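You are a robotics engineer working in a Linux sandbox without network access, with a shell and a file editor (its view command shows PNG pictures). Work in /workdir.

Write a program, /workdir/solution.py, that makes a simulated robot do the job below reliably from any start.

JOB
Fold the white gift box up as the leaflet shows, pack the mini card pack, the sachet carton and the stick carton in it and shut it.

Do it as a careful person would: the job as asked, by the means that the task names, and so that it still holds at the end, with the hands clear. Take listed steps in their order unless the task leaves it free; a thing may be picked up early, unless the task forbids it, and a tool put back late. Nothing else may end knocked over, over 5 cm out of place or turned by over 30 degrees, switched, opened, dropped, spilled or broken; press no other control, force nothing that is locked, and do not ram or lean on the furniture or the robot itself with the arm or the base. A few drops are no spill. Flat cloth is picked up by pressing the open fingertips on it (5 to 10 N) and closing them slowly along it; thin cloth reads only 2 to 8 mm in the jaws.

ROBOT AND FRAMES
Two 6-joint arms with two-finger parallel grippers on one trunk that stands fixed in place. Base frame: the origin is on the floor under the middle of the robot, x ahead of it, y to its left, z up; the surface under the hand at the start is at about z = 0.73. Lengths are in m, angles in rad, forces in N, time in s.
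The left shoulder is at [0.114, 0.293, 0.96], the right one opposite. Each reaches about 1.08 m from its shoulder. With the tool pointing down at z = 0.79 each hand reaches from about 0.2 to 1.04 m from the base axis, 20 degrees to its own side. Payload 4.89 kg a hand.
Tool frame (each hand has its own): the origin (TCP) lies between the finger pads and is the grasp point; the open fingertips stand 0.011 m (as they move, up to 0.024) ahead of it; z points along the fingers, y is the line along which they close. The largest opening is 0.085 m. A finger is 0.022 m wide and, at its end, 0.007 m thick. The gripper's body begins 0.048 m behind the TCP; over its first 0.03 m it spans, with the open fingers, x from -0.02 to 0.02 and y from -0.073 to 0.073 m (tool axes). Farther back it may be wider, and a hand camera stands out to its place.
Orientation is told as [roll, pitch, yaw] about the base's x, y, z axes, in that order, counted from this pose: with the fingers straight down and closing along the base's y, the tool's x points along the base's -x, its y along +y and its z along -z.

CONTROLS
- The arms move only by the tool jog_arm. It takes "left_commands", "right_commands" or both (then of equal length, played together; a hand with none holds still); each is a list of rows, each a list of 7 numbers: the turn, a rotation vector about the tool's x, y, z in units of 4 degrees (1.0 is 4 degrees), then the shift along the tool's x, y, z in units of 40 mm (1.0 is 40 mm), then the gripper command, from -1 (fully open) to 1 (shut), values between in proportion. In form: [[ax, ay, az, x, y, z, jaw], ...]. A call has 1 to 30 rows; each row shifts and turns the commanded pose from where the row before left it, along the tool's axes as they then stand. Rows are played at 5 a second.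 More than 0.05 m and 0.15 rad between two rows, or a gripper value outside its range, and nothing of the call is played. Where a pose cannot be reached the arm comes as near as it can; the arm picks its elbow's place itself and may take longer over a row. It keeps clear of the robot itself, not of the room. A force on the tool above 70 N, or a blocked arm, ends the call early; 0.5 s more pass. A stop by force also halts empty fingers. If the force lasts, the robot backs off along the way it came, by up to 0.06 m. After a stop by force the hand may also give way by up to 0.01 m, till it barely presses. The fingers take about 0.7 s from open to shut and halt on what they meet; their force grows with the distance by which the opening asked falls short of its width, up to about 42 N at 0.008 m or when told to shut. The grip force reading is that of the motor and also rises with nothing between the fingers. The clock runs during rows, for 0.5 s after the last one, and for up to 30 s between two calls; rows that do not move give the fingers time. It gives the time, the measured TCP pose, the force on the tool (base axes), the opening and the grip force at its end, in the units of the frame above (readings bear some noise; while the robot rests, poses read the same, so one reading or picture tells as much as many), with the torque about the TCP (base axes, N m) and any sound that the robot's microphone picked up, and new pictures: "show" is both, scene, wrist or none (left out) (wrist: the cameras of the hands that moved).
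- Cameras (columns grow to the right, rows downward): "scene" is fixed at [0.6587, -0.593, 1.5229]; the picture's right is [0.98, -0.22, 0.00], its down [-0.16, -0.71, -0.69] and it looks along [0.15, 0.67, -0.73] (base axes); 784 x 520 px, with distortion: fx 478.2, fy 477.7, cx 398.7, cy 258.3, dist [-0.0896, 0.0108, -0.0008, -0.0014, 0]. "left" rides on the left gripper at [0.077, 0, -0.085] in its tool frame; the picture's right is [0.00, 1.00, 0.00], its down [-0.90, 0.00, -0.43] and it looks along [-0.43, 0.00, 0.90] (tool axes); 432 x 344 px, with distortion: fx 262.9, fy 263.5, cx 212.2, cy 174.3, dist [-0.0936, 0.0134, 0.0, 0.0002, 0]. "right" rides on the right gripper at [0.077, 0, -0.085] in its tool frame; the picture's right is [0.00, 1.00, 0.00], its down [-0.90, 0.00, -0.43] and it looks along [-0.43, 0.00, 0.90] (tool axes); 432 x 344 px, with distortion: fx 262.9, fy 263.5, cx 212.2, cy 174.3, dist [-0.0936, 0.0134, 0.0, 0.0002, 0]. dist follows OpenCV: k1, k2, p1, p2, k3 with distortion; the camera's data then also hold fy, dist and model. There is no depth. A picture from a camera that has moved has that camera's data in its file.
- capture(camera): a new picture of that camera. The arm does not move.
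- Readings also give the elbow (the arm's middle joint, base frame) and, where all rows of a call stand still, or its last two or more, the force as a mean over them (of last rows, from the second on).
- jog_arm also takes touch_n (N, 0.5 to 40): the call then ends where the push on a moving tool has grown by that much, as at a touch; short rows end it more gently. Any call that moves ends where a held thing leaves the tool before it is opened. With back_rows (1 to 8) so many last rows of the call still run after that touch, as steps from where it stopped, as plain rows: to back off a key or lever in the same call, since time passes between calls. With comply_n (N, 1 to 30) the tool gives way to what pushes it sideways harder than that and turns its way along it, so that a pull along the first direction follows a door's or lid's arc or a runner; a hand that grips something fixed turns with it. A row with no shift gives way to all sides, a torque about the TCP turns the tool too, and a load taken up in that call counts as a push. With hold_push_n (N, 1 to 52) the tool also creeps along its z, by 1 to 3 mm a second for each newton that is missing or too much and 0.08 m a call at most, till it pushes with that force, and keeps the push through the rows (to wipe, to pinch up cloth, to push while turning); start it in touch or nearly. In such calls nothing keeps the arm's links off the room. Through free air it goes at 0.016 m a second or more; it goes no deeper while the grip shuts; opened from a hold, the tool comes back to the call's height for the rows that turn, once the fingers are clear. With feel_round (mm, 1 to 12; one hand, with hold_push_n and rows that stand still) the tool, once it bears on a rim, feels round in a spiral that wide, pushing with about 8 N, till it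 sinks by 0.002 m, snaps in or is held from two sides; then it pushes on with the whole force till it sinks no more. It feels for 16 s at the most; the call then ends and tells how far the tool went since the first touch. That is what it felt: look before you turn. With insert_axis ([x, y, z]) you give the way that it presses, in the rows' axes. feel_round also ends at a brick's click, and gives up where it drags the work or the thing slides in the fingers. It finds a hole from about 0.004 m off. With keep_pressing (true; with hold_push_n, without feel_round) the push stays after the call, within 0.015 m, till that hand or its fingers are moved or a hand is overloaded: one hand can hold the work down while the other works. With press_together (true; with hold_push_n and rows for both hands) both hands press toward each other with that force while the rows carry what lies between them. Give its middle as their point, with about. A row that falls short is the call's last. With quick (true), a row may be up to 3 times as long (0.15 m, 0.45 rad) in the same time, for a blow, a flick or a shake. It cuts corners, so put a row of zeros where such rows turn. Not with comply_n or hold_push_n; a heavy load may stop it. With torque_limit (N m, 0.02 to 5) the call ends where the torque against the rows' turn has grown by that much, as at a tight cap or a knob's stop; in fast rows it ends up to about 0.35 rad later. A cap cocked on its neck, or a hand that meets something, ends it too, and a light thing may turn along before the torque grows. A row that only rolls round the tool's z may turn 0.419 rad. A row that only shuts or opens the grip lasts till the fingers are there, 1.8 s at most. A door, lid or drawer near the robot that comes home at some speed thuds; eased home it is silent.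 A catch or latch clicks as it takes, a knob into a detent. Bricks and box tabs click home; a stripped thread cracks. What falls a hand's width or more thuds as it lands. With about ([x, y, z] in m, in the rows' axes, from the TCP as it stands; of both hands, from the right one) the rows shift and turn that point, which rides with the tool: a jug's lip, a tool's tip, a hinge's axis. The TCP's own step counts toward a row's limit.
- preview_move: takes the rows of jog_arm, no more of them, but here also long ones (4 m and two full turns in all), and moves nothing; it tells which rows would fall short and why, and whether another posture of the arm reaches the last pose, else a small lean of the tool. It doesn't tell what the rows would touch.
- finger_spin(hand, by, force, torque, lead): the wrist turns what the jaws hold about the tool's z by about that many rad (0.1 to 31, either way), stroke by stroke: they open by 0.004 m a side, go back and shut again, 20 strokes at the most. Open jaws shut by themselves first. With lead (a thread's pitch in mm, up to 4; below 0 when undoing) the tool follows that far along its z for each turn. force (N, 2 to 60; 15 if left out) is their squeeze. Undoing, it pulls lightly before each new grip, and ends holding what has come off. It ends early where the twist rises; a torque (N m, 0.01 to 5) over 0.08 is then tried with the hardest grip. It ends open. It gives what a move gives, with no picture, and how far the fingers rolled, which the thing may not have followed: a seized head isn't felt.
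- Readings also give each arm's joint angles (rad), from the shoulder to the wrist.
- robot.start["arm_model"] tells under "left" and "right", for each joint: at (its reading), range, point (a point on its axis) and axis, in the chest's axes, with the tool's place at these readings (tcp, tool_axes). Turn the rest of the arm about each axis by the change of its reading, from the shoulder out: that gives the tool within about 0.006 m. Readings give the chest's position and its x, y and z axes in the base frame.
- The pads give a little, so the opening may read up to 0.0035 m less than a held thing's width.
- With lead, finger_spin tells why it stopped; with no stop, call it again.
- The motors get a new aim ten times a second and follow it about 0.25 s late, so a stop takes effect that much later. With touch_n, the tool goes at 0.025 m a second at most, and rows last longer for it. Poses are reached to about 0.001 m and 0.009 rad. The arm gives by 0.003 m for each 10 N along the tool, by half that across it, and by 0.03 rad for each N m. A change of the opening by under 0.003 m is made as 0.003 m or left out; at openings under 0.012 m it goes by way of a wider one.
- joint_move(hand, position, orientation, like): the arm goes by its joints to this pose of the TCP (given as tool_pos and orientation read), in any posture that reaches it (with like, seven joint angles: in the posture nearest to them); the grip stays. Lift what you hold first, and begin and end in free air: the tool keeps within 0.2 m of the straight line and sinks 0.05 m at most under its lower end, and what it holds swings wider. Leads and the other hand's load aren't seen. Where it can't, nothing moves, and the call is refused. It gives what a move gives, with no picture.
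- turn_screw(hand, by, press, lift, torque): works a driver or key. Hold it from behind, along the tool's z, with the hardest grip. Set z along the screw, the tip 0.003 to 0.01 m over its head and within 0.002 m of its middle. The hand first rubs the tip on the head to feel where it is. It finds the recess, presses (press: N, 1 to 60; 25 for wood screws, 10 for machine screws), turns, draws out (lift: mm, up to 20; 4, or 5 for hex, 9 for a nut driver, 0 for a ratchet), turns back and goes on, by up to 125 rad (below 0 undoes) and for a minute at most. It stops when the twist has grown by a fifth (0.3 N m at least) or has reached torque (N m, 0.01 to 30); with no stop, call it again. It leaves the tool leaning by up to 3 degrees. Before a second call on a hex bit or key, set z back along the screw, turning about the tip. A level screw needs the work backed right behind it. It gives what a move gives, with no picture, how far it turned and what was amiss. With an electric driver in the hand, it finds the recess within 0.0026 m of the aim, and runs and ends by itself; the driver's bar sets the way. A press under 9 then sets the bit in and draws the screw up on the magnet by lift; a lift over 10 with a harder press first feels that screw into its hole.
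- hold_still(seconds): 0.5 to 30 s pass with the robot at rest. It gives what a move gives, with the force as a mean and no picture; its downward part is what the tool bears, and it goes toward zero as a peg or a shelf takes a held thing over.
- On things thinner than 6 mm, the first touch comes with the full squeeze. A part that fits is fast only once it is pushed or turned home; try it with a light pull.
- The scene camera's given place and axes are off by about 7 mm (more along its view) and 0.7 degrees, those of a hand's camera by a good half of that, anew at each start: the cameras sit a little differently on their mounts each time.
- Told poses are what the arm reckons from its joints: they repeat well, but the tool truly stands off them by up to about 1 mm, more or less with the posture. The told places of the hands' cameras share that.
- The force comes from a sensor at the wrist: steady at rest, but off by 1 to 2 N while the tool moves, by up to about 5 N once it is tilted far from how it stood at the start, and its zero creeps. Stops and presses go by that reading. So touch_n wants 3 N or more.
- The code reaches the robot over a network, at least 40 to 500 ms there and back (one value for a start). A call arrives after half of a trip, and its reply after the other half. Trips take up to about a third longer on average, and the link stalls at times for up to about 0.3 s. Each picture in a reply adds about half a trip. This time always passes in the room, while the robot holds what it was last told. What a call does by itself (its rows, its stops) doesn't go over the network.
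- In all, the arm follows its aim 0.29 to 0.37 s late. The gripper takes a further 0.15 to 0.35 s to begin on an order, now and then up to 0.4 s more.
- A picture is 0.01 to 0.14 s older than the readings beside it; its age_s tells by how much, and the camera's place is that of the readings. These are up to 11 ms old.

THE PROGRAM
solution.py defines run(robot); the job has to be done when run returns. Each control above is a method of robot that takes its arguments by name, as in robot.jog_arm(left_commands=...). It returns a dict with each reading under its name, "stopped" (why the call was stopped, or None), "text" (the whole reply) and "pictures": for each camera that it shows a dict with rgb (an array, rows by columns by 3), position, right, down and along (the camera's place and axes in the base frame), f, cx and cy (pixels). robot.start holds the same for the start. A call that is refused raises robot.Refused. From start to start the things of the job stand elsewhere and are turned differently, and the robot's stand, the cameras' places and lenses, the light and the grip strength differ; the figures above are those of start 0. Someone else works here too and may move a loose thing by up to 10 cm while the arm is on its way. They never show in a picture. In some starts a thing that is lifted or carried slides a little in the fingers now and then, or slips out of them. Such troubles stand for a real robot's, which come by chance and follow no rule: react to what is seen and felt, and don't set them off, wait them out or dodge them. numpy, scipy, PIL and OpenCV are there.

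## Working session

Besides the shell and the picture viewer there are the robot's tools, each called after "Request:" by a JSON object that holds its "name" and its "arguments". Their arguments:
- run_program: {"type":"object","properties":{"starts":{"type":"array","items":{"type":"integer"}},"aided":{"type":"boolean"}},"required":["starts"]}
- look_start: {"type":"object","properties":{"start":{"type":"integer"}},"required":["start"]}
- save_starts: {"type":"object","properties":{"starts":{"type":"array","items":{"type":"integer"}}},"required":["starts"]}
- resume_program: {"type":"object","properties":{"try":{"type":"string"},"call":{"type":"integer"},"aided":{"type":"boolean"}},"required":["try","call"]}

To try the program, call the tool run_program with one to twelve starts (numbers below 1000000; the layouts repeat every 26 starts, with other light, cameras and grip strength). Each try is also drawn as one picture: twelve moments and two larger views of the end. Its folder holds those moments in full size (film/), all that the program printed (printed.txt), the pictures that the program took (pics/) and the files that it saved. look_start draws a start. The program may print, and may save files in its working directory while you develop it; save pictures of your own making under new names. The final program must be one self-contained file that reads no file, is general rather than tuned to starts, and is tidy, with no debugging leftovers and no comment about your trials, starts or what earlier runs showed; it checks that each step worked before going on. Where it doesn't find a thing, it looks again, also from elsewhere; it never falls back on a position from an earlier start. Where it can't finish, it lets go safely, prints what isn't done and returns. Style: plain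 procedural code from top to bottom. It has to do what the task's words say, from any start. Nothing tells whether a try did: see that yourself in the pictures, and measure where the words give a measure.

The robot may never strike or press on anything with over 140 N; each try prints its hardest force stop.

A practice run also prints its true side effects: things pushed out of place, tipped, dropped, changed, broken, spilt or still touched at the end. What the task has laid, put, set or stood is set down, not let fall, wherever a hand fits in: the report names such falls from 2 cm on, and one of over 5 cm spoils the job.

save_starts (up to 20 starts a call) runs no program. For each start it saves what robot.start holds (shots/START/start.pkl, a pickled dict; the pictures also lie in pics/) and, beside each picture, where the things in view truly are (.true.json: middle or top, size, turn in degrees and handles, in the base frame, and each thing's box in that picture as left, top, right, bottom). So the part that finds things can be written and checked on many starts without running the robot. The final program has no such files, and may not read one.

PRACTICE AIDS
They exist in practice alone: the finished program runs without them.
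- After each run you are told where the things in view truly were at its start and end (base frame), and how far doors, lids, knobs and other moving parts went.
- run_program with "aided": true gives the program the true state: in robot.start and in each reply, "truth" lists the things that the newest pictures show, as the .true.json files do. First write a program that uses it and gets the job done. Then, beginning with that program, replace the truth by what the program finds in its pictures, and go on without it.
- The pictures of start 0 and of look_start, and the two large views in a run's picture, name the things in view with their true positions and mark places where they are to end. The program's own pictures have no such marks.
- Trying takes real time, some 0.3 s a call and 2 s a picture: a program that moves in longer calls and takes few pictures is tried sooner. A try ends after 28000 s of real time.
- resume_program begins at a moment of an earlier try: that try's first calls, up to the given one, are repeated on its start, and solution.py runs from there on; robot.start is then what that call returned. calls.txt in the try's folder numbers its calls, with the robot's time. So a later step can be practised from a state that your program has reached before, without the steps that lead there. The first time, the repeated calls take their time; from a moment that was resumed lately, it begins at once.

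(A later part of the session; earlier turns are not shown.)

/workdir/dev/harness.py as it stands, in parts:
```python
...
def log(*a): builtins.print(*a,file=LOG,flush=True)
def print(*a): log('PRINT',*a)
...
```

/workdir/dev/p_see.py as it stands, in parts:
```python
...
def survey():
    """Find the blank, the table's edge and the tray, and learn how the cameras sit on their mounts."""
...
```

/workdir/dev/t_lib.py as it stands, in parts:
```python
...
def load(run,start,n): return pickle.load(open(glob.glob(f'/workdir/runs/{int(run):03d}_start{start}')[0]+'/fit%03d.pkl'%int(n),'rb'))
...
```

Request:
{"name": "run_program", "arguments": {"starts": [52,57,59,63,64,65,67,68], "aided": true}}

```text
start 52: the program ran to its end; ended at 849 s after 299 calls; force stops 0; side effects: none; picture: runs/069_start52/film.png
truly, at the start (base frame, m): white gift box middle [0.771, 0.045, 0.731], turned -163.0 degrees; mini card pack middle [0.84, 0.388, 0.742], turned -49.0 degrees; white gift box inside top [0.771, 0.043, 0.733], turned -163.0 degrees; sachet carton middle [0.9, 0.441, 0.742], turned -50.0 degrees; stick carton middle [0.79, 0.344, 0.742], turned -48.0 degrees; white gift box right side middle [0.646, 0.007, 0.731], turned to 0.0 degrees (shut 90.0, open 0.0); white gift box right back ear middle [0.677, -0.096, 0.731], turned to 0.0 degrees (shut 90.0, open 0.0); white gift box right front ear middle [0.615, 0.11, 0.731], turned to -0.0 degrees (shut 90.0, open 0.0); white gift box right lid wing middle [0.719, -0.2, 0.731], turned to 0.0 degrees (shut 90.0, open 0.0); white gift box back wall middle [0.803, -0.062, 0.731], turned to -0.0 degrees (shut 90.0, open 0.0); white gift box front wall middle [0.739, 0.151, 0.731],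 turned to -0.0 degrees (shut 90.0, open 0.0); white gift box wall top middle [0.73, 0.182, 0.731], turned to -0.0 degrees (shut 90.0, open 0.0); white gift box lid middle [0.833, -0.163, 0.731], turned to 0.0 degrees (shut 90.0, open 0.0); white gift box inner wall middle [0.72, 0.212, 0.731], turned to -0.0 degrees (shut 90.0, open 0.0); white gift box left side middle [0.896, 0.082, 0.731], turned to 0.0 degrees (shut 90.0, open 0.0)
truly, at the end (base frame, m): white gift box middle [0.69, -0.029, 0.731], turned -180.0 degrees; mini card pack middle [0.733, -0.026, 0.741], turned 1.0 degrees; white gift box inside top [0.69, -0.031, 0.733], turned -180.0 degrees; sachet carton middle [0.644, -0.026, 0.741], turned 1.0 degrees; stick carton middle [0.689, -0.084, 0.741], turned 0.0 degrees; white gift box lid middle [0.69, -0.036, 0.789], turned to 92.2 degrees (shut 90.0, open 0.0); white gift box wall top middle [0.689, 0.049, 0.79], turned to 89.3 degrees (shut 90.0, open 0.0); white gift box left lid wing middle [0.785, -0.032, 0.767], turned to 94.7 degrees (shut 90.0, open 0.0); white gift box left side middle [0.791, -0.029, 0.761], turned to 89.4 degrees (shut 90.0, open 0.0); white gift box left back ear middle [0.762, -0.107, 0.761], turned to 89.5 degrees (shut 90.0, open 0.0); white gift box lid flap middle [0.689, 0.041, 0.765], turned to 87.7 degrees (shut 90.0, open 0.0); white gift box back wall middle [0.69, -0.112, 0.761], turned to 87.8 degrees (shut 90.0, open 0.0); white gift box inner wall middle [0.689, 0.046, 0.761], turned to 90.0 degrees (shut 90.0, open 0.0); white gift box front wall middle [0.689, 0.053, 0.761], turned to 89.5 degrees (shut 90.0, open 0.0); white gift box right lid wing middle [0.595, -0.033, 0.767], turned to 95.5 degrees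 (shut 90.0, open 0.0); white gift box right back ear middle [0.617, -0.108, 0.761], turned to 89.5 degrees (shut 90.0, open 0.0)
truly, parts that move: white gift box right side turns from 90 (shut) to 0 (open) degrees: 0 at the start, 0 to 149.4 on the way, 89.4 at the end; white gift box right back ear turns from 90 (shut) to 0 (open) degrees: 0 at the start, -37.9 to 153.2 on the way, 89.5 at the end; white gift box right front ear turns from 90 (shut) to 0 (open) degrees: -0 at the start, -38 to 156.4 on the way, 89.6 at the end; white gift box right lid wing turns from 90 (shut) to 0 (open) degrees: 0 at the start, 0 to 161.6 on the way, 95.5 at the end; white gift box back wall turns from 90 (shut) to 0 (open) degrees: -0 at the start, -0.1 to 90.4 on the way, 87.8 at the end; white gift box front wall turns from 90 (shut) to 0 (open) degrees: -0 at the start, -0 to 90.5 on the way, 89.5 at the end; white gift box wall top turns from 90 (shut) to 0 (open) degrees: -0 at the start, -0 to 97.7 on the way, 89.3 at the end; white gift box lid turns from 90 (shut) to 0 (open) degrees: 0 at the start, -0.5 to 92.4 on the way, 92.2 at the end

start 57: the program ran to its end; ended at 827 s after 291 calls; force stops 0; side effects: none; picture: runs/069_start57/film.png
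truly, at the start (base frame, m): white gift box middle [0.778, -0.005, 0.731], turned 180.0 degrees; mini card pack middle [0.794, 0.345, 0.742], turned -166.0 degrees; white gift box inside top [0.778, -0.006, 0.733], turned 180.0 degrees; sachet carton middle [0.814, 0.267, 0.742], turned -167.0 degrees; stick carton middle [0.777, 0.41, 0.742], turned -165.0 degrees; white gift box right back ear middle [0.647, -0.112, 0.731], turned to 0.0 degrees (shut 90.0, open 0.0); white gift box right lid wing middle [0.658, -0.224, 0.731], turned to 0.0 degrees (shut 90.0, open 0.0); white gift box back wall middle [0.778, -0.115, 0.731], turned to -0.0 degrees (shut 90.0, open 0.0); white gift box right side middle [0.647, -0.005, 0.731], turned to 0.0 degrees (shut 90.0, open 0.0); white gift box lid middle [0.778, -0.221, 0.731], turned to 0.0 degrees (shut 90.0, open 0.0); white gift box lid flap middle [0.778, -0.322, 0.731], turned to 0.0 degrees (shut 90.0, open 0.0); gift tray middle [0.797, 0.333, 0.736], turned -166.0 degrees; white gift box right front ear middle [0.648, 0.103, 0.731], turned to -0.0 degrees (shut 90.0, open 0.0); white gift box left lid wing middle [0.897, -0.224, 0.731], turned to 0.0 degrees (shut 90.0, open 0.0); white gift box left back ear middle [0.908, -0.112, 0.731], turned to 0.0 degrees (shut 90.0, open 0.0); white gift box front wall middle [0.778, 0.106, 0.731], turned to -0.0 degrees (shut 90.0, open 0.0)
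truly, at the end (base frame, m): white gift box middle [0.69, -0.033, 0.731], turned -179.0 degrees; mini card pack middle [0.734, -0.028, 0.741], turned -179.0 degrees; white gift box inside top [0.69, -0.035, 0.733], turned -179.0 degrees; sachet carton middle [0.646, -0.028, 0.741], turned -179.0 degrees; stick carton middle [0.69, -0.086, 0.741], turned -179.0 degrees; white gift box lid middle [0.691, -0.04, 0.788], turned to 93.1 degrees (shut 90.0, open 0.0); white gift box wall top middle [0.689, 0.045, 0.79], turned to 88.1 degrees (shut 90.0, open 0.0); white gift box left lid wing middle [0.786, -0.036, 0.766], turned to 94.2 degrees (shut 90.0, open 0.0); white gift box left side middle [0.792, -0.032, 0.761], turned to 89.6 degrees (shut 90.0, open 0.0); white gift box lid flap middle [0.69, 0.037, 0.762], turned to 86.7 degrees (shut 90.0, open 0.0); white gift box left back ear middle [0.764, -0.111, 0.761], turned to 89.5 degrees (shut 90.0, open 0.0); white gift box inner wall middle [0.689, 0.041, 0.761], turned to 91.2 degrees (shut 90.0, open 0.0); white gift box front wall middle [0.689, 0.049, 0.761], turned to 89.5 degrees (shut 90.0, open 0.0); white gift box back wall middle [0.691, -0.116, 0.761], turned to 87.9 degrees (shut 90.0, open 0.0); white gift box right lid wing middle [0.595, -0.039, 0.766], turned to 95.0 degrees (shut 90.0, open 0.0); white gift box right back ear middle [0.619, -0.113, 0.761], turned to 89.5 degrees (shut 90.0, open 0.0)
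truly, parts that move: white gift box right back ear turns from 90 (shut) to 0 (open) degrees: 0 at the start, -47 to 154.9 on the way, 89.5 at the end; white gift box right lid wing turns from 90 (shut) to 0 (open) degrees: 0 at the start, 0 to 161.2 on the way, 95 at the end; white gift box back wall turns from 90 (shut) to 0 (open) degrees: -0 at the start, -0.1 to 90.4 on the way, 87.9 at the end; white gift box right side turns from 90 (shut) to 0 (open) degrees: 0 at the start, 0 to 151.7 on the way, 89.6 at the end; white gift box lid turns from 90 (shut) to 0 (open) degrees: 0 at the start, -0.5 to 93.2 on the way, 93.1 at the end; white gift box lid flap turns from 90 (shut) to 0 (open) degrees: 0 at the start, 0 to 134.6 on the way, 86.7 at the end; white gift box right front ear turns from 90 (shut) to 0 (open) degrees: -0 at the start, -47 to 158 on the way, 89.6 at the end; white gift box left lid wing turns from 90 (shut) to 0 (open) degrees: 0 at the start, 0 to 160 on the way, 94.2 at the end

start 59: the program ran to its end; ended at 832 s after 298 calls; force stops 0; side effects: none; picture: runs/069_start59/film.png
truly, at the start (base frame, m): white gift box middle [0.803, 0.065, 0.731], turned 163.0 degrees; mini card pack middle [0.844, 0.438, 0.742], turned -95.0 degrees; white gift box inside top [0.803, 0.063, 0.733], turned 163.0 degrees; sachet carton middle [0.924, 0.431, 0.742], turned -96.0 degrees; stick carton middle [0.777, 0.443, 0.742], turned -94.0 degrees; white gift box right lid wing middle [0.625, -0.111, 0.731], turned to 0.0 degrees (shut 90.0, open 0.0); white gift box right back ear middle [0.647, 0.0, 0.731], turned to 0.0 degrees (shut 90.0, open 0.0); white gift box lid middle [0.741, -0.142, 0.731], turned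 to 0.0 degrees (shut 90.0, open 0.0); white gift box back wall middle [0.771, -0.041, 0.731], turned to -0.0 degrees (shut 90.0, open 0.0); white gift box lid flap middle [0.711, -0.239, 0.731], turned to 0.0 degrees (shut 90.0, open 0.0); white gift box right side middle [0.678, 0.103, 0.731], turned to 0.0 degrees (shut 90.0, open 0.0); white gift box left lid wing middle [0.854, -0.18, 0.731], turned to 0.0 degrees (shut 90.0, open 0.0); white gift box left back ear middle [0.897, -0.076, 0.731], turned to 0.0 degrees (shut 90.0, open 0.0); white gift box right front ear middle [0.709, 0.206, 0.731], turned to -0.0 degrees (shut 90.0, open 0.0); white gift box left side middle [0.928, 0.027, 0.731], turned to 0.0 degrees (shut 90.0, open 0.0); white gift box front wall middle [0.835, 0.171, 0.731], turned to -0.0 degrees (shut 90.0, open 0.0)
truly, at the end (base frame, m): white gift box middle [0.739, -0.027, 0.731], turned -179.0 degrees; mini card pack middle [0.785, -0.023, 0.741], turned -179.0 degrees; white gift box inside top [0.739, -0.029, 0.733], turned -179.0 degrees; sachet carton middle [0.696, -0.024, 0.741], turned -180.0 degrees; stick carton middle [0.737, -0.082, 0.741], turned -180.0 degrees; white gift box lid middle [0.739, -0.034, 0.788], turned to 93.1 degrees (shut 90.0, open 0.0); white gift box wall top middle [0.738, 0.051, 0.789], turned to 91.6 degrees (shut 90.0, open 0.0); white gift box back wall middle [0.741, -0.11, 0.761], turned to 87.9 degrees (shut 90.0, open 0.0); white gift box left lid wing middle [0.835, -0.03, 0.766], turned to 94.4 degrees (shut 90.0, open 0.0); white gift box left back ear middle [0.813, -0.104, 0.761], turned to 89.5 degrees (shut 90.0, open 0.0); white gift box left side middle [0.841, -0.025, 0.761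], turned to 89.7 degrees (shut 90.0, open 0.0); white gift box lid flap middle [0.738, 0.043, 0.762], turned to 86.7 degrees (shut 90.0, open 0.0); white gift box inner wall middle [0.738, 0.047, 0.761], turned to 87.7 degrees (shut 90.0, open 0.0); white gift box right lid wing middle [0.645, -0.033, 0.766], turned to 96.1 degrees (shut 90.0, open 0.0); white gift box right back ear middle [0.668, -0.107, 0.761], turned to 89.5 degrees (shut 90.0, open 0.0); white gift box front wall middle [0.738, 0.055, 0.761], turned to 89.5 degrees (shut 90.0, open 0.0)
truly, parts that move: white gift box right lid wing turns from 90 (shut) to 0 (open) degrees: 0 at the start, 0 to 163.2 on the way, 96.1 at the end; white gift box right back ear turns from 90 (shut) to 0 (open) degrees: 0 at the start, -44.6 to 158.2 on the way, 89.5 at the end; white gift box lid turns from 90 (shut) to 0 (open) degrees: 0 at the start, -0.5 to 93.1 on the way, 93.1 at the end; white gift box back wall turns from 90 (shut) to 0 (open) degrees: -0 at the start, -0.1 to 90.5 on the way, 87.9 at the end; white gift box lid flap turns from 90 (shut) to 0 (open) degrees: 0 at the start, 0 to 133.5 on the way, 86.7 at the end; white gift box right side turns from 90 (shut) to 0 (open) degrees: 0 at the start, 0 to 151.1 on the way, 89.7 at the end; white gift box left lid wing turns from 90 (shut) to 0 (open) degrees: 0 at the start, 0 to 160.3 on the way, 94.4 at the end; white gift box left back ear turns from 90 (shut) to 0 (open) degrees: 0 at the start, -27.9 to 153 on the way, 89.5 at the end

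start 63: the program ran to its end; ended at 847 s after 300 calls; force stops 0; side effects: none; picture: runs/069_start63/film.png
truly, at the start (base frame, m): white gift box middle [0.754, 0.051, 0.731], turned -166.0 degrees; mini card pack middle [0.754, 0.411, 0.742], turned -29.0 degrees; white gift box inside top [0.754, 0.05, 0.733], turned -166.0 degrees; sachet carton middle [0.793, 0.481, 0.742], turned -30.0 degrees; stick carton middle [0.722, 0.352, 0.742], turned -28.0 degrees; white gift box right side middle [0.627, 0.02, 0.731], turned to 0.0 degrees (shut 90.0, open 0.0); white gift box right back ear middle [0.653, -0.085, 0.731], turned to 0.0 degrees (shut 90.0, open 0.0); white gift box right front ear middle [0.601, 0.124, 0.731], turned to -0.0 degrees (shut 90.0, open 0.0); white gift box right lid wing middle [0.691, -0.191, 0.731], turned to 0.0 degrees (shut 90.0, open 0.0); white gift box back wall middle [0.781, -0.056, 0.731], turned to -0.0 degrees (shut 90.0, open 0.0); white gift box front wall middle [0.727, 0.159, 0.731], turned to -0.0 degrees (shut 90.0, open 0.0); white gift box lid middle [0.806, -0.159, 0.731], turned to 0.0 degrees (shut 90.0, open 0.0); white gift box wall top middle [0.719, 0.19, 0.731], turned to -0.0 degrees (shut 90.0, open 0.0); gift tray middle [0.76, 0.421, 0.736], turned -29.0 degrees; white gift box inner wall middle [0.711, 0.221, 0.731], turned to -0.0 degrees (shut 90.0, open 0.0)
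truly, at the end (base frame, m): white gift box middle [0.69, -0.031, 0.731], turned -180.0 degrees; mini card pack middle [0.734, -0.028, 0.741], turned 0.0 degrees; white gift box inside top [0.69, -0.033, 0.733], turned -180.0 degrees; sachet carton middle [0.645, -0.028, 0.741], turned 0.0 degrees; stick carton middle [0.689, -0.087, 0.741], turned 0.0 degrees; white gift box lid middle [0.69, -0.038, 0.789], turned to 92.3 degrees (shut 90.0, open 0.0); white gift box wall top middle [0.69, 0.047, 0.789], turned to 91.3 degrees (shut 90.0, open 0.0); white gift box left lid wing middle [0.785, -0.035, 0.767], turned to 94.2 degrees (shut 90.0, open 0.0); white gift box left side middle [0.792, -0.031, 0.761], turned to 89.6 degrees (shut 90.0, open 0.0); white gift box lid flap middle [0.69, 0.039, 0.765], turned to 87.5 degrees (shut 90.0, open 0.0); white gift box left back ear middle [0.762, -0.11, 0.761], turned to 89.5 degrees (shut 90.0, open 0.0); white gift box inner wall middle [0.69, 0.043, 0.761], turned to 88.0 degrees (shut 90.0, open 0.0); white gift box back wall middle [0.69, -0.114, 0.761], turned to 87.8 degrees (shut 90.0, open 0.0); white gift box front wall middle [0.69, 0.051, 0.761], turned to 89.5 degrees (shut 90.0, open 0.0); white gift box right lid wing middle [0.595, -0.035, 0.767], turned to 95.6 degrees (shut 90.0, open 0.0); white gift box right back ear middle [0.618, -0.11, 0.761], turned to 89.5 degrees (shut 90.0, open 0.0)
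truly, parts that move: white gift box right side turns from 90 (shut) to 0 (open) degrees: 0 at the start, 0 to 147.9 on the way, 89.4 at the end; white gift box right back ear turns from 90 (shut) to 0 (open) degrees: 0 at the start, -31.6 to 154 on the way, 89.5 at the end; white gift box right front ear turns from 90 (shut) to 0 (open) degrees: -0 at the start, -31.7 to 155.6 on the way, 89.6 at the end; white gift box right lid wing turns from 90 (shut) to 0 (open) degrees: 0 at the start, 0 to 162.2 on the way, 95.6 at the end; white gift box back wall turns from 90 (shut) to 0 (open) degrees: -0 at the start, -0.1 to 90.4 on the way, 87.8 at the end; white gift box front wall turns from 90 (shut) to 0 (open) degrees: -0 at the start, -0 to 90.5 on the way, 89.5 at the end; white gift box lid turns from 90 (shut) to 0 (open) degrees: 0 at the start, -0.5 to 92.3 on the way, 92.3 at the end; white gift box wall top turns from 90 (shut) to 0 (open) degrees: -0 at the start, -0 to 98 on the way, 91.3 at the end

start 64: the program ran to its end; ended at 793 s after 303 calls; force stops 0; side effects: none; picture: runs/069_start64/film.png
truly, at the start (base frame, m): white gift box middle [0.806, 0.021, 0.731], turned 167.0 degrees; mini card pack middle [0.891, 0.336, 0.742], turned 94.0 degrees; white gift box inside top [0.806, 0.019, 0.733], turned 167.0 degrees; sachet carton middle [0.812, 0.33, 0.742], turned 93.0 degrees; stick carton middle [0.958, 0.341, 0.742], turned 95.0 degrees; white gift box right back ear middle [0.656, -0.055, 0.731], turned to 0.0 degrees (shut 90.0, open 0.0); white gift box right lid wing middle [0.642, -0.167, 0.731], turned to 0.0 degrees (shut 90.0, open 0.0); white gift box right side middle [0.679, 0.05, 0.731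], turned to 0.0 degrees (shut 90.0, open 0.0); white gift box back wall middle [0.782, -0.087, 0.731], turned to -0.0 degrees (shut 90.0, open 0.0); white gift box lid middle [0.759, -0.19, 0.731], turned to 0.0 degrees (shut 90.0, open 0.0); white gift box lid flap middle [0.737, -0.288, 0.731], turned to 0.0 degrees (shut 90.0, open 0.0); white gift box right front ear middle [0.703, 0.155, 0.731], turned to -0.0 degrees (shut 90.0, open 0.0); white gift box left lid wing middle [0.875, -0.219, 0.731], turned to 0.0 degrees (shut 90.0, open 0.0); white gift box left back ear middle [0.91, -0.113, 0.731], turned to 0.0 degrees (shut 90.0, open 0.0); white gift box front wall middle [0.831, 0.129, 0.731], turned to -0.0 degrees (shut 90.0, open 0.0); white gift box left side middle [0.934, -0.008, 0.731], turned to 0.0 degrees (shut 90.0, open 0.0)
truly, at the end (base frame, m): white gift box middle [0.691, -0.033, 0.731], turned -180.0 degrees; mini card pack middle [0.734, -0.029, 0.741], turned -180.0 degrees; white gift box inside top [0.691, -0.034, 0.733], turned -180.0 degrees; sachet carton middle [0.646, -0.03, 0.741], turned 180.0 degrees; stick carton middle [0.689, -0.088, 0.741], turned 180.0 degrees; white gift box lid middle [0.691, -0.04, 0.788], turned to 93.1 degrees (shut 90.0, open 0.0); white gift box wall top middle [0.691, 0.046, 0.789], turned to 93.5 degrees (shut 90.0, open 0.0); white gift box left lid wing middle [0.786, -0.037, 0.766], turned to 94.7 degrees (shut 90.0, open 0.0); white gift box left side middle [0.792, -0.032, 0.761], turned to 89.6 degrees (shut 90.0, open 0.0); white gift box left back ear middle [0.763, -0.111, 0.761], turned to 89.5 degrees (shut 90.0, open 0.0); white gift box lid flap middle [0.691, 0.038, 0.762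], turned to 86.7 degrees (shut 90.0, open 0.0); white gift box inner wall middle [0.691, 0.042, 0.761], turned to 85.7 degrees (shut 90.0, open 0.0); white gift box back wall middle [0.691, -0.115, 0.761], turned to 87.9 degrees (shut 90.0, open 0.0); white gift box front wall middle [0.691, 0.049, 0.761], turned to 89.5 degrees (shut 90.0, open 0.0); white gift box right lid wing middle [0.595, -0.037, 0.766], turned to 94.4 degrees (shut 90.0, open 0.0); white gift box right back ear middle [0.619, -0.111, 0.761], turned to 89.5 degrees (shut 90.0, open 0.0)
truly, parts that move: white gift box right back ear turns from 90 (shut) to 0 (open) degrees: 0 at the start, -38.9 to 157.5 on the way, 89.5 at the end; white gift box right lid wing turns from 90 (shut) to 0 (open) degrees: 0 at the start, 0 to 160.4 on the way, 94.4 at the end; white gift box right side turns from 90 (shut) to 0 (open) degrees: 0 at the start, 0 to 149.7 on the way, 89.6 at the end; white gift box back wall turns from 90 (shut) to 0 (open) degrees: -0 at the start, -0.1 to 90.4 on the way, 87.9 at the end; white gift box lid turns from 90 (shut) to 0 (open) degrees: 0 at the start, -0.5 to 93.1 on the way, 93.1 at the end; white gift box lid flap turns from 90 (shut) to 0 (open) degrees: 0 at the start, 0 to 135 on the way, 86.7 at the end; white gift box right front ear turns from 90 (shut) to 0 (open) degrees: -0 at the start, -39 to 155.1 on the way, 89.6 at the end; white gift box left lid wing turns from 90 (shut) to 0 (open) degrees: 0 at the start, 0 to 160.7 on the way, 94.7 at the end

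start 65: the program ran to its end; ended at 833 s after 299 calls; force stops 0; side effects: none; picture: runs/069_start65/film.png
truly, at the start (base frame, m): white gift box middle [0.786, 0.074, 0.731], turned 170.0 degrees; mini card pack middle [0.856, 0.401, 0.742], turned 92.0 degrees; white gift box inside top [0.785, 0.072, 0.733], turned 170.0 degrees; sachet carton middle [0.776, 0.398, 0.742], turned 91.0 degrees; stick carton middle [0.923, 0.404, 0.742], turned 93.0 degrees; white gift box right back ear middle [0.639, -0.01, 0.731], turned to 0.0 degrees (shut 90.0, open 0.0); white gift box right lid wing middle [0.632, -0.123, 0.731], turned to 0.0 degrees (shut 90.0, open 0.0); white gift box right side middle [0.657, 0.096, 0.731], turned to 0.0 degrees (shut 90.0, open 0.0); white gift box back wall middle [0.767, -0.035, 0.731], turned to -0.0 degrees (shut 90.0, open 0.0); white gift box lid middle [0.75, -0.139, 0.731], turned to 0.0 degrees (shut 90.0, open 0.0); white gift box right front ear middle [0.675, 0.202, 0.731], turned to -0.0 degrees (shut 90.0, open 0.0); white gift box lid flap middle [0.733, -0.239, 0.731], turned to 0.0 degrees (shut 90.0, open 0.0); gift tray middle [0.844, 0.401, 0.736], turned 92.0 degrees; white gift box front wall middle [0.804, 0.183, 0.731], turned to -0.0 degrees (shut 90.0, open 0.0); white gift box left back ear middle [0.897, -0.054, 0.731], turned to 0.0 degrees (shut 90.0, open 0.0); white gift box left lid wing middle [0.867, -0.162, 0.731], turned to 0.0 degrees (shut 90.0, open 0.0)
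truly, at the end (base frame, m): white gift box middle [0.74, -0.033, 0.731], turned 180.0 degrees; mini card pack middle [0.787, -0.029, 0.741], turned 180.0 degrees; white gift box inside top [0.74, -0.034, 0.733], turned 180.0 degrees; sachet carton middle [0.698, -0.029, 0.741], turned -180.0 degrees; stick carton middle [0.738, -0.089, 0.741], turned 180.0 degrees; white gift box lid middle [0.74, -0.04, 0.789], turned to 92.4 degrees (shut 90.0, open 0.0); white gift box wall top middle [0.74, 0.046, 0.79], turned to 89.8 degrees (shut 90.0, open 0.0); white gift box left lid wing middle [0.836, -0.037, 0.767], turned to 93.9 degrees (shut 90.0, open 0.0); white gift box back wall middle [0.74, -0.115, 0.761], turned to 87.9 degrees (shut 90.0, open 0.0); white gift box lid flap middle [0.74, 0.038, 0.764], turned to 87.4 degrees (shut 90.0, open 0.0); white gift box left back ear middle [0.812, -0.111, 0.761], turned to 89.5 degrees (shut 90.0, open 0.0); white gift box left side middle [0.842, -0.033, 0.761], turned to 89.4 degrees (shut 90.0, open 0.0); white gift box inner wall middle [0.74, 0.042, 0.761], turned to 89.5 degrees (shut 90.0, open 0.0); white gift box right lid wing middle [0.645, -0.036, 0.767], turned to 95.5 degrees (shut 90.0, open 0.0); white gift box front wall middle [0.74, 0.049, 0.761], turned to 89.5 degrees (shut 90.0, open 0.0); white gift box right back ear middle [0.667, -0.111, 0.761], turned to 89.5 degrees (shut 90.0, open 0.0)
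truly, parts that move: white gift box right back ear turns from 90 (shut) to 0 (open) degrees: 0 at the start, -37.9 to 155.6 on the way, 89.5 at the end; white gift box right lid wing turns from 90 (shut) to 0 (open) degrees: 0 at the start, 0 to 162.1 on the way, 95.5 at the end; white gift box right side turns from 90 (shut) to 0 (open) degrees: 0 at the start, 0 to 149.4 on the way, 89.4 at the end; white gift box back wall turns from 90 (shut) to 0 (open) degrees: -0 at the start, -0.1 to 90.4 on the way, 87.9 at the end; white gift box lid turns from 90 (shut) to 0 (open) degrees: 0 at the start, -0.5 to 92.4 on the way, 92.4 at the end; white gift box right front ear turns from 90 (shut) to 0 (open) degrees: -0 at the start, -38 to 155.3 on the way, 89.6 at the end; white gift box lid flap turns from 90 (shut) to 0 (open) degrees: 0 at the start, 0 to 134.4 on the way, 87.4 at the end; white gift box front wall turns from 90 (shut) to 0 (open) degrees: -0 at the start, -0 to 90.4 on the way, 89.5 at the end

start 67: the program ran to its end; ended at 813 s after 309 calls; force stops 0; side effects: none; picture: runs/069_start67/film.png
truly, at the start (base frame, m): white gift box middle [0.769, 0.062, 0.731], turned 168.0 degrees; mini card pack middle [0.879, 0.327, 0.742], turned -105.0 degrees; white gift box inside top [0.768, 0.06, 0.733], turned 168.0 degrees; sachet carton middle [0.956, 0.305, 0.742], turned -106.0 degrees; stick carton middle [0.815, 0.344, 0.742], turned -104.0 degrees; white gift box right lid wing middle [0.607, -0.129, 0.731], turned to 0.0 degrees (shut 90.0, open 0.0); white gift box right front ear middle [0.663, 0.194, 0.731], turned to -0.0 degrees (shut 90.0, open 0.0); white gift box right back ear middle [0.619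, -0.017, 0.731], turned to 0.0 degrees (shut 90.0, open 0.0); white gift box lid middle [0.725, -0.15, 0.731], turned to 0.0 degrees (shut 90.0, open 0.0); white gift box lid flap middle [0.704, -0.249, 0.731], turned to 0.0 degrees (shut 90.0, open 0.0); white gift box back wall middle [0.746, -0.047, 0.731], turned to -0.0 degrees (shut 90.0, open 0.0); white gift box inner wall middle [0.804, 0.233, 0.731], turned to -0.0 degrees (shut 90.0, open 0.0); white gift box right side middle [0.641, 0.088, 0.731], turned to 0.0 degrees (shut 90.0, open 0.0); white gift box wall top middle [0.798, 0.202, 0.731], turned to -0.0 degrees (shut 90.0, open 0.0); white gift box front wall middle [0.791, 0.17, 0.731], turned to -0.0 degrees (shut 90.0, open 0.0); white gift box left lid wing middle [0.841, -0.177, 0.731], turned to 0.0 degrees (shut 90.0, open 0.0)
truly, at the end (base frame, m): white gift box middle [0.69, -0.031, 0.731], turned -180.0 degrees; mini card pack middle [0.736, -0.027, 0.741], turned -180.0 degrees; white gift box inside top [0.69, -0.033, 0.733], turned -180.0 degrees; sachet carton middle [0.646, -0.026, 0.741], turned -179.0 degrees; stick carton middle [0.69, -0.085, 0.741], turned 180.0 degrees; white gift box lid middle [0.69, -0.038, 0.79], turned to 92.0 degrees (shut 90.0, open 0.0); white gift box wall top middle [0.689, 0.048, 0.79], turned to 89.4 degrees (shut 90.0, open 0.0); white gift box left lid wing middle [0.785, -0.034, 0.767], turned to 93.7 degrees (shut 90.0, open 0.0); white gift box left side middle [0.792, -0.03, 0.761], turned to 89.4 degrees (shut 90.0, open 0.0); white gift box lid flap middle [0.689, 0.039, 0.765], turned to 87.8 degrees (shut 90.0, open 0.0); white gift box left back ear middle [0.763, -0.109, 0.761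], turned to 89.5 degrees (shut 90.0, open 0.0); white gift box inner wall middle [0.689, 0.044, 0.761], turned to 89.9 degrees (shut 90.0, open 0.0); white gift box back wall middle [0.69, -0.114, 0.761], turned to 87.8 degrees (shut 90.0, open 0.0); white gift box front wall middle [0.689, 0.051, 0.761], turned to 89.5 degrees (shut 90.0, open 0.0); white gift box right lid wing middle [0.595, -0.035, 0.767], turned to 95.3 degrees (shut 90.0, open 0.0); white gift box right back ear middle [0.618, -0.11, 0.761], turned to 89.5 degrees (shut 90.0, open 0.0)
truly, parts that move: white gift box right lid wing turns from 90 (shut) to 0 (open) degrees: 0 at the start, 0 to 161.8 on the way, 95.3 at the end; white gift box right front ear turns from 90 (shut) to 0 (open) degrees: -0 at the start, -45.7 to 154.9 on the way, 89.6 at the end; white gift box right back ear turns from 90 (shut) to 0 (open) degrees: 0 at the start, -45.6 to 157.1 on the way, 89.5 at the end; white gift box lid turns from 90 (shut) to 0 (open) degrees: 0 at the start, -0.5 to 92.1 on the way, 92 at the end; white gift box lid flap turns from 90 (shut) to 0 (open) degrees: 0 at the start, 0 to 132.8 on the way, 87.8 at the end; white gift box back wall turns from 90 (shut) to 0 (open) degrees: -0 at the start, -0.3 to 90.4 on the way, 87.8 at the end; white gift box inner wall turns from 90 (shut) to 0 (open) degrees: -0 at the start, -0 to 108.8 on the way, 89.9 at the end; white gift box right side turns from 90 (shut) to 0 (open) degrees: 0 at the start, 0 to 151.4 on the way, 89.4 at the end

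start 68: the program ran to its end; ended at 824 s after 304 calls; force stops 0; side effects: none; picture: runs/069_start68/film.png
truly, at the start (base frame, m): white gift box middle [0.778, 0.105, 0.731], turned 165.0 degrees; mini card pack middle [0.727, 0.497, 0.742], turned 94.0 degrees; white gift box inside top [0.778, 0.103, 0.733], turned 165.0 degrees; sachet carton middle [0.647, 0.492, 0.742], turned 93.0 degrees; stick carton middle [0.793, 0.501, 0.742], turned 95.0 degrees; white gift box right back ear middle [0.625, 0.034, 0.731], turned to 0.0 degrees (shut 90.0, open 0.0); white gift box right lid wing middle [0.606, -0.077, 0.731], turned to 0.0 degrees (shut 90.0, open 0.0); white gift box right side middle [0.652, 0.138, 0.731], turned to 0.0 degrees (shut 90.0, open 0.0); white gift box back wall middle [0.75, -0.002, 0.731], turned to -0.0 degrees (shut 90.0, open 0.0); white gift box lid middle [0.723, -0.104, 0.731], turned to 0.0 degrees (shut 90.0, open 0.0); white gift box lid flap middle [0.697, -0.202, 0.731], turned to 0.0 degrees (shut 90.0, open 0.0); white gift box right front ear middle [0.68, 0.242, 0.731], turned to -0.0 degrees (shut 90.0, open 0.0); white gift box front wall middle [0.807, 0.212, 0.731], turned to -0.0 degrees (shut 90.0, open 0.0); white gift box left lid wing middle [0.837, -0.138, 0.731], turned to 0.0 degrees (shut 90.0, open 0.0); white gift box left back ear middle [0.877, -0.033, 0.731], turned to 0.0 degrees (shut 90.0, open 0.0); white gift box wall top middle [0.815, 0.243, 0.731], turned to -0.0 degrees (shut 90.0, open 0.0)
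truly, at the end (base frame, m): white gift box middle [0.689, -0.028, 0.731], turned -180.0 degrees; mini card pack middle [0.732, -0.025, 0.741], turned 0.0 degrees; white gift box inside top [0.689, -0.03, 0.733], turned -180.0 degrees; sachet carton middle [0.644, -0.025, 0.741], turned -1.0 degrees; stick carton middle [0.689, -0.085, 0.741], turned 0.0 degrees; white gift box lid middle [0.689, -0.035, 0.789], turned to 92.2 degrees (shut 90.0, open 0.0); white gift box wall top middle [0.689, 0.051, 0.79], turned to 90.3 degrees (shut 90.0, open 0.0); white gift box left lid wing middle [0.784, -0.031, 0.767], turned to 94.3 degrees (shut 90.0, open 0.0); white gift box left side middle [0.791, -0.028, 0.761], turned to 89.5 degrees (shut 90.0, open 0.0); white gift box lid flap middle [0.689, 0.042, 0.765], turned to 87.6 degrees (shut 90.0, open 0.0); white gift box left back ear middle [0.761, -0.106, 0.761], turned to 89.5 degrees (shut 90.0, open 0.0); white gift box inner wall middle [0.689, 0.047, 0.761], turned to 88.9 degrees (shut 90.0, open 0.0); white gift box back wall middle [0.689, -0.111, 0.761], turned to 87.8 degrees (shut 90.0, open 0.0); white gift box front wall middle [0.689, 0.054, 0.761], turned to 89.5 degrees (shut 90.0, open 0.0); white gift box right lid wing middle [0.594, -0.032, 0.767], turned to 94.9 degrees (shut 90.0, open 0.0); white gift box right back ear middle [0.617, -0.106, 0.761], turned to 89.5 degrees (shut 90.0, open 0.0)
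truly, parts that move: white gift box right back ear turns from 90 (shut) to 0 (open) degrees: 0 at the start, -30.4 to 156.8 on the way, 89.5 at the end; white gift box right lid wing turns from 90 (shut) to 0 (open) degrees: 0 at the start, 0 to 161.2 on the way, 94.9 at the end; white gift box right side turns from 90 (shut) to 0 (open) degrees: 0 at the start, 0 to 147.6 on the way, 89.5 at the end; white gift box back wall turns from 90 (shut) to 0 (open) degrees: -0 at the start, -0.1 to 90.4 on the way, 87.8 at the end; white gift box lid turns from 90 (shut) to 0 (open) degrees: 0 at the start, -0.5 to 92.2 on the way, 92.2 at the end; white gift box lid flap turns from 90 (shut) to 0 (open) degrees: 0 at the start, 0 to 134.9 on the way, 87.6 at the end; white gift box right front ear turns from 90 (shut) to 0 (open) degrees: -0 at the start, -30.4 to 159 on the way, 89.6 at the end; white gift box front wall turns from 90 (shut) to 0 (open) degrees: -0 at the start, -0 to 90.5 on the way, 89.5 at the end
```

```bash
cd /workdir; dev/last 8 "PRINT|AMISS|MISS|FAIL|DONE|heard|seat|pinch|stop" 130 | grep -v "changed by as"; cat runs/069_start52/printed.txt | head
```

```text
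#### runs/069_start52
pinch l t369 [30 -78 12] e [-0.3 0 0.1] F [-1 -6 0] w9.1 
 heard: click, click
seat l t377 [25 -75 63] e [0 0 0] F [6 -1 24] w0.0 
DONE t849 07:03:43
#### runs/069_start57
pinch l t356 [29 -78 12] e [-0.8 0.2 -0.3] F [2 3 3] w9.1 
 heard: click, click
seat l t364 [24 -75 64] e [0 0 0] F [6 -2 24] w0.0 
DONE t827 07:03:40
#### runs/069_start59
pinch l t358 [30 -78 14] e [-0.2 -0.3 1.7] F [-1 -1 7] w9.2 
 heard: click, click
seat l t366 [25 -76 63] e [0 0 0] F [9 -1 25] w0.0 
DONE t832 07:03:23
#### runs/069_start63
pinch l t370 [29 -79 13] e [-0.5 -0.5 0.9] F [0 0 4] w9.3 
 heard: click, click
seat l t377 [25 -75 63] e [0 0 0] F [9 -2 25] w0.0 
DONE t846 07:03:48
#### runs/069_start64
pinch l t346 [29 -80 13] e [-1.1 -1.4 1.2] F [-0 -2 7] w9.2 
 heard: click, click
seat l t354 [24 -75 61] e [0 0 0] F [9 -1 24] w0.0 
DONE t793 07:03:14
#### runs/069_start65
pinch l t361 [30 -79 12] e [-0.4 -0.7 -0.3] F [-1 -1 -1] w9.1 
 heard: click, click
seat l t369 [24 -75 63] e [0 0 0] F [7 -0 25] w0.0 
DONE t832 07:03:46
#### runs/069_start67
pinch l t345 [29 -78 12] e [-1 0.2 0] F [-1 4 0] w9.2 
 heard: click, click
seat l t352 [25 -76 63] e [0 0 0] F [7 -2 24] w0.0 
PRINT Trouble: the item slipped out of the fingers
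DONE t814 07:03:30
#### runs/069_start68
pinch l t361 [29 -78 13] e [-0.8 0.1 0.3] F [-3 -2 2] w9.2 
 heard: click, click
seat l t368 [25 -75 63] e [0 0 0] F [7 -1 23] w0.0 
DONE t824 07:03:26
```

View /workdir/runs/069_start64/film.png

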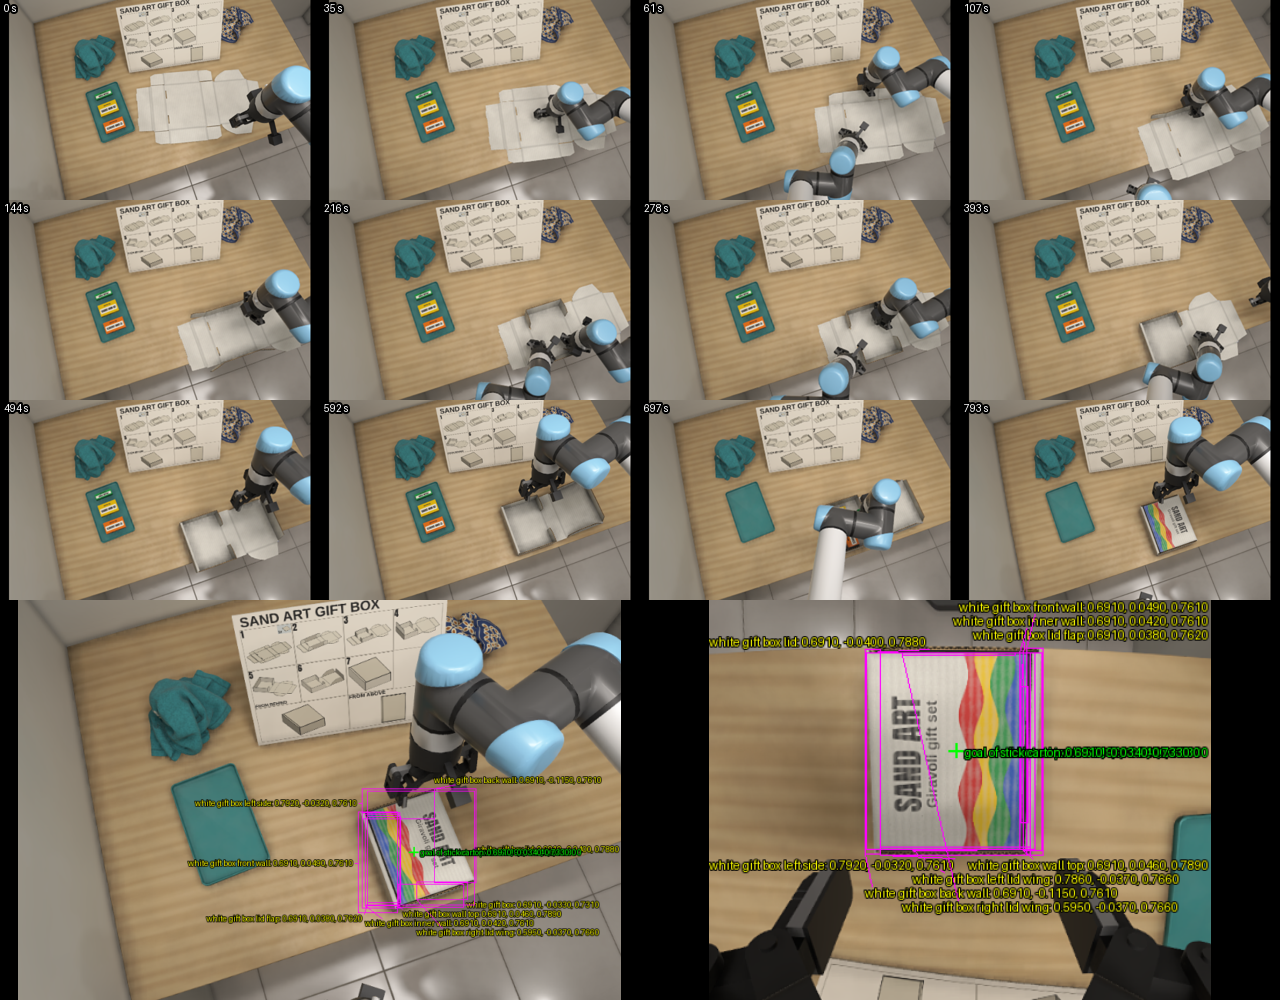

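```bash
cd /workdir; sed -n '/== pack/,/== shut/p' runs/069_start67/log.txt | sed 's/  */ /g' | grep -v "^ fit" | cut -c1-150; cat runs/069_start67/printed.txt; grep -c . runs/069_start67/calls.txt; cat dev/names.py
```

```text
== pack t584 07:02:01 cpu19
 item16 mini s [-173. -366.] r9.3 err [-14.4 3.6] -0 z742
 item17 sach s [-252. -345.] r7.8 err [-12.1 3.5] 1 z742
 item18 stic s [-123. -380.] r1.6 err [0.3 0.3] 2 z742
 survey19 [690.7 -35.3] 180 [0.79, 0.88] err [ 0.3 -0.7] -0.2
 item21 mini l [-187. -363.] r0.6 err [ 0.3 -0.4] -2 z742
 item22 mini l [-186. -363.] r0.5 err [-0.6 -0.6] -2 z742
grasp l t616 [-186. -363. 7.] e [ 0.1 0.2 -0.2] F [ 0. -0. 0.] w52.4 
PRINT Trouble: the item slipped out of the fingers
 item24 sach l [-264. -343.] r0.6 err [0.4 0.4] -1 z742
 item25 sach l [-263. -343.] r0.5 err [-0.2 0.4] -1 z742
grasp l t639 [-263. -343. 6.] e [ 0.7 -0.2 -1. ] F [-0. -1. 1.] w47.6 
set l t649 [44. -5. 6.] e [ 0.9 -0.8 1.1] F [-0. 0. 0.] w47.6 
 item27 sach l [44. -4.] r0.8 err [-0.1 -0.1] 0 z741
 item28 sach l [45. -4.] r0.8 err [-0.4 -0.3] 0 z741
 item30 stic l [-122. -381.] r0.6 err [-0.4 0. ] -0 z742
 item31 stic l [-121. -381.] r0.6 err [-1. -0.2] -1 z742
grasp l t676 [-121. -381. 8.] e [ 0.2 -0.3 0.3] F [-1. 0. 1.] w25.6 
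set l t686 [-0. 54. 7.] e [-0.3 -0.2 1.6] F [-1. 0. 4.] w25.6 
 item33 stic l [-0. 54.] r0.5 err [-0. -0.1] 0 z741
 item34 stic l [ 0. 54.] r0.4 err [-0.5 -0.4] 1 z741
 item36 mini l [-186. -364.] r0.6 err [0.8 0.6] -1 z742
 item37 mini l [-185. -364.] r0.4 err [-0.2 0.2] -1 z742
grasp l t714 [-185. -363. 8.] e [0.5 0.3 0.6] F [ 0. -0. 3.] w52.0 
 stop l [-46. -4. 7.] F [ 0. -0. 2.] stopped in row 19 (left hand): the force on the tool changed by as muc
set l t723 [-46. -4. 7.] e [0. 0. 0.] F [ 0. -0. 2.] w52.0 
 item39 mini l [-47. -4.] r0.6 err [-0.3 0.5] 1 z741
 item40 mini l [-46. -4.] r0.5 err [-0.7 0.4] 1 z741
== shut_box t737 07:02:55 cpu21
309
"undefined global names in solution.py (or given file)"
import sys,symtable,builtins
p=sys.argv[1] if len(sys.argv)>1 else '/workdir/solution.py'; s=open(p).read(); top=symtable.symtable(s,p,'exec')
defined={x.get_name() for x in top.get_symbols() if x.is_assigned() or x.is_imported() or x.is_namespace()}|set(dir(builtins)); used=set()
def walk(t):
    for x in t.get_symbols():
        if x.is_referenced() and (x.is_global() or t is top): used.add(x.get_name())
        if t is not top and t.get_type()=='function' and x.is_local() and not x.is_referenced() and not x.is_free() and x.get_name() not in('_','.0') and not any(x.get_name() in [y.get_name() for y in c.get_symbols() if y.is_free()] for c in t.get_children()) and len(sys.argv)>1: print('unused local',t.get_name(),x.get_name())
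    for c in t.get_children(): walk(c)
walk(top); print('undefined',sorted(used-defined))
if len(sys.argv)>1: print('unused',sorted(defined-used-set(dir(builtins))))
```

```bash
cd /workdir; python - <<'E'
import glob,pickle,re,numpy as np,json,os
for d in sorted(glob.glob('runs/0[4-6]*')):
    if not os.path.exists(d+'/survey.pkl'): continue
    s=int(d.split('start')[1]); 
    tj=glob.glob(f'shots/{s%26}/pics/*scene*.true.json')+glob.glob(f'shots/{s%26}/*scene*.true.json')
    if not tj: continue
    t=json.load(open(tj[0])); t=t['things'] if isinstance(t,dict) else t
    T={x['name']:np.array(x['centre'][:2])*1000 for x in t}
    seen={}; box=None
    for f in sorted(glob.glob(d+'/fit*.pkl')):
        a=pickle.load(open(f,'rb'))
        if a[0]=='survey' and box is None and '' in a[1][0].get('T',{}): box=np.array(a[1][0]['T']['']['centre'][:2])*1000
        if a[0]=='item' and a[2] in a[1].get('T',{}) and a[2] not in seen: seen[a[2]]=np.array(a[1]['T'][a[2]]['centre'][:2])*1000
    big=[m for m in re.findall(r'fit\d+ t\d+ moved \[\s*(\S+)\s+(\S+)\s*\]',open(d+'/log.txt').read())[3:] if np.hypot(float(m[0]),float(m[1]))>20]
    print(d[5:], 'box',None if box is None or 'white gift box' not in T else round(np.linalg.norm(box-T['white gift box'])), {k[:4]:round(np.linalg.norm(v-T[k])) for k,v in seen.items() if k in T}, big)
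E
```

```text
Traceback (most recent call last):
  File "<stdin>", line 8, in <module>
KeyError: 'centre'
```

```bash
cd /workdir; python - <<'E'
import glob,pickle,re,numpy as np,json,os
for d in sorted(glob.glob('runs/0[4-6]*')):
    if not os.path.exists(d+'/survey.pkl'): continue
    s=int(d.split('start')[1]); 
    tj=glob.glob(f'shots/{s%26}/pics/*scene*.true.json')+glob.glob(f'shots/{s%26}/*scene*.true.json')
    if not tj: continue
    t=json.load(open(tj[0])); t=t['things'] if isinstance(t,dict) else t
    T={x['name']:np.array(x['centre'][:2])*1000 for x in t if 'centre' in x}
    seen={}; box=None
    for f in sorted(glob.glob(d+'/fit*.pkl')):
        a=pickle.load(open(f,'rb'))
        if a[0]=='survey' and box is None and '' in a[1][0].get('T',{}): box=np.array(a[1][0]['T']['']['centre'][:2])*1000
        if a[0]=='item' and a[2] in a[1].get('T',{}) and a[2] not in seen: seen[a[2]]=np.array(a[1]['T'][a[2]]['centre'][:2])*1000
    big=[m for m in re.findall(r'fit\d+ t\d+ moved \[\s*(\S+)\s+(\S+)\s*\]',open(d+'/log.txt').read())[3:] if np.hypot(float(m[0]),float(m[1]))>20]
    print(d[5:], 'box',None if box is None or 'white gift box' not in T else round(np.linalg.norm(box-T['white gift box'])), {k[:4]:round(np.linalg.norm(v-T[k])) for k,v in seen.items() if k in T}, big)
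E
```

```text
041_start0 box 0 {} []
041_start20 box 0 {} []
041_start22 box 0 {} []
041_start7 box 0 {} []
042_start20 box 0 {'mini': 0} []
042_start22 box 0 {'mini': 0, 'sach': 0, 'stic': 0} []
042_start7 box 0 {'mini': 0, 'sach': 0, 'stic': 0} []
047_start27 box 0 {} []
047_start28 box 0 {'mini': 0, 'sach': 0, 'stic': 0} []
047_start29 box 0 {'mini': 0, 'sach': 0, 'stic': 0} []
047_start31 box 0 {} []
047_start32 box 0 {'mini': 0, 'sach': 0, 'stic': 0} []
047_start34 box 0 {'mini': 0, 'sach': 0, 'stic': 0} []
047_start35 box 0 {'mini': 0, 'sach': 0, 'stic': 0} []
047_start40 box 0 {'mini': 0, 'sach': 0, 'stic': 0} []
051_start30 box 0 {'mini': 0, 'sach': 0, 'stic': 0} []
051_start36 box 0 {'mini': 0, 'sach': 0, 'stic': 0} []
051_start43 box 0 {'mini': 0, 'sach': 0, 'stic': 0} []
051_start46 box 0 {'mini': 0, 'sach': 0, 'stic': 0} []
051_start49 box 0 {'mini': 0, 'sach': 0, 'stic': 0} []
051_start51 box 0 {'mini': 0, 'sach': 0, 'stic': 0} [('23.2', '5.2')]
051_start53 box 0 {'mini': 0, 'sach': 0, 'stic': 0} []
051_start66 box 0 {'mini': 0, 'sach': 0, 'stic': 0} []
069_start52 box 0 {'mini': 0, 'sach': 0, 'stic': 0} []
069_start57 box 0 {'mini': 0, 'sach': 0, 'stic': 0} []
069_start59 box 0 {'mini': 0, 'sach': 0, 'stic': 0} []
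069_start63 box 0 {'mini': 0, 'sach': 0, 'stic': 0} []
069_start64 box 0 {'mini': 0, 'sach': 0, 'stic': 0} []
069_start65 box 0 {'mini': 0, 'sach': 0, 'stic': 0} []
069_start67 box 0 {'mini': 0, 'sach': 0, 'stic': 0} []
069_start68 box 1 {'mini': 1, 'sach': 1, 'stic': 1} []
```

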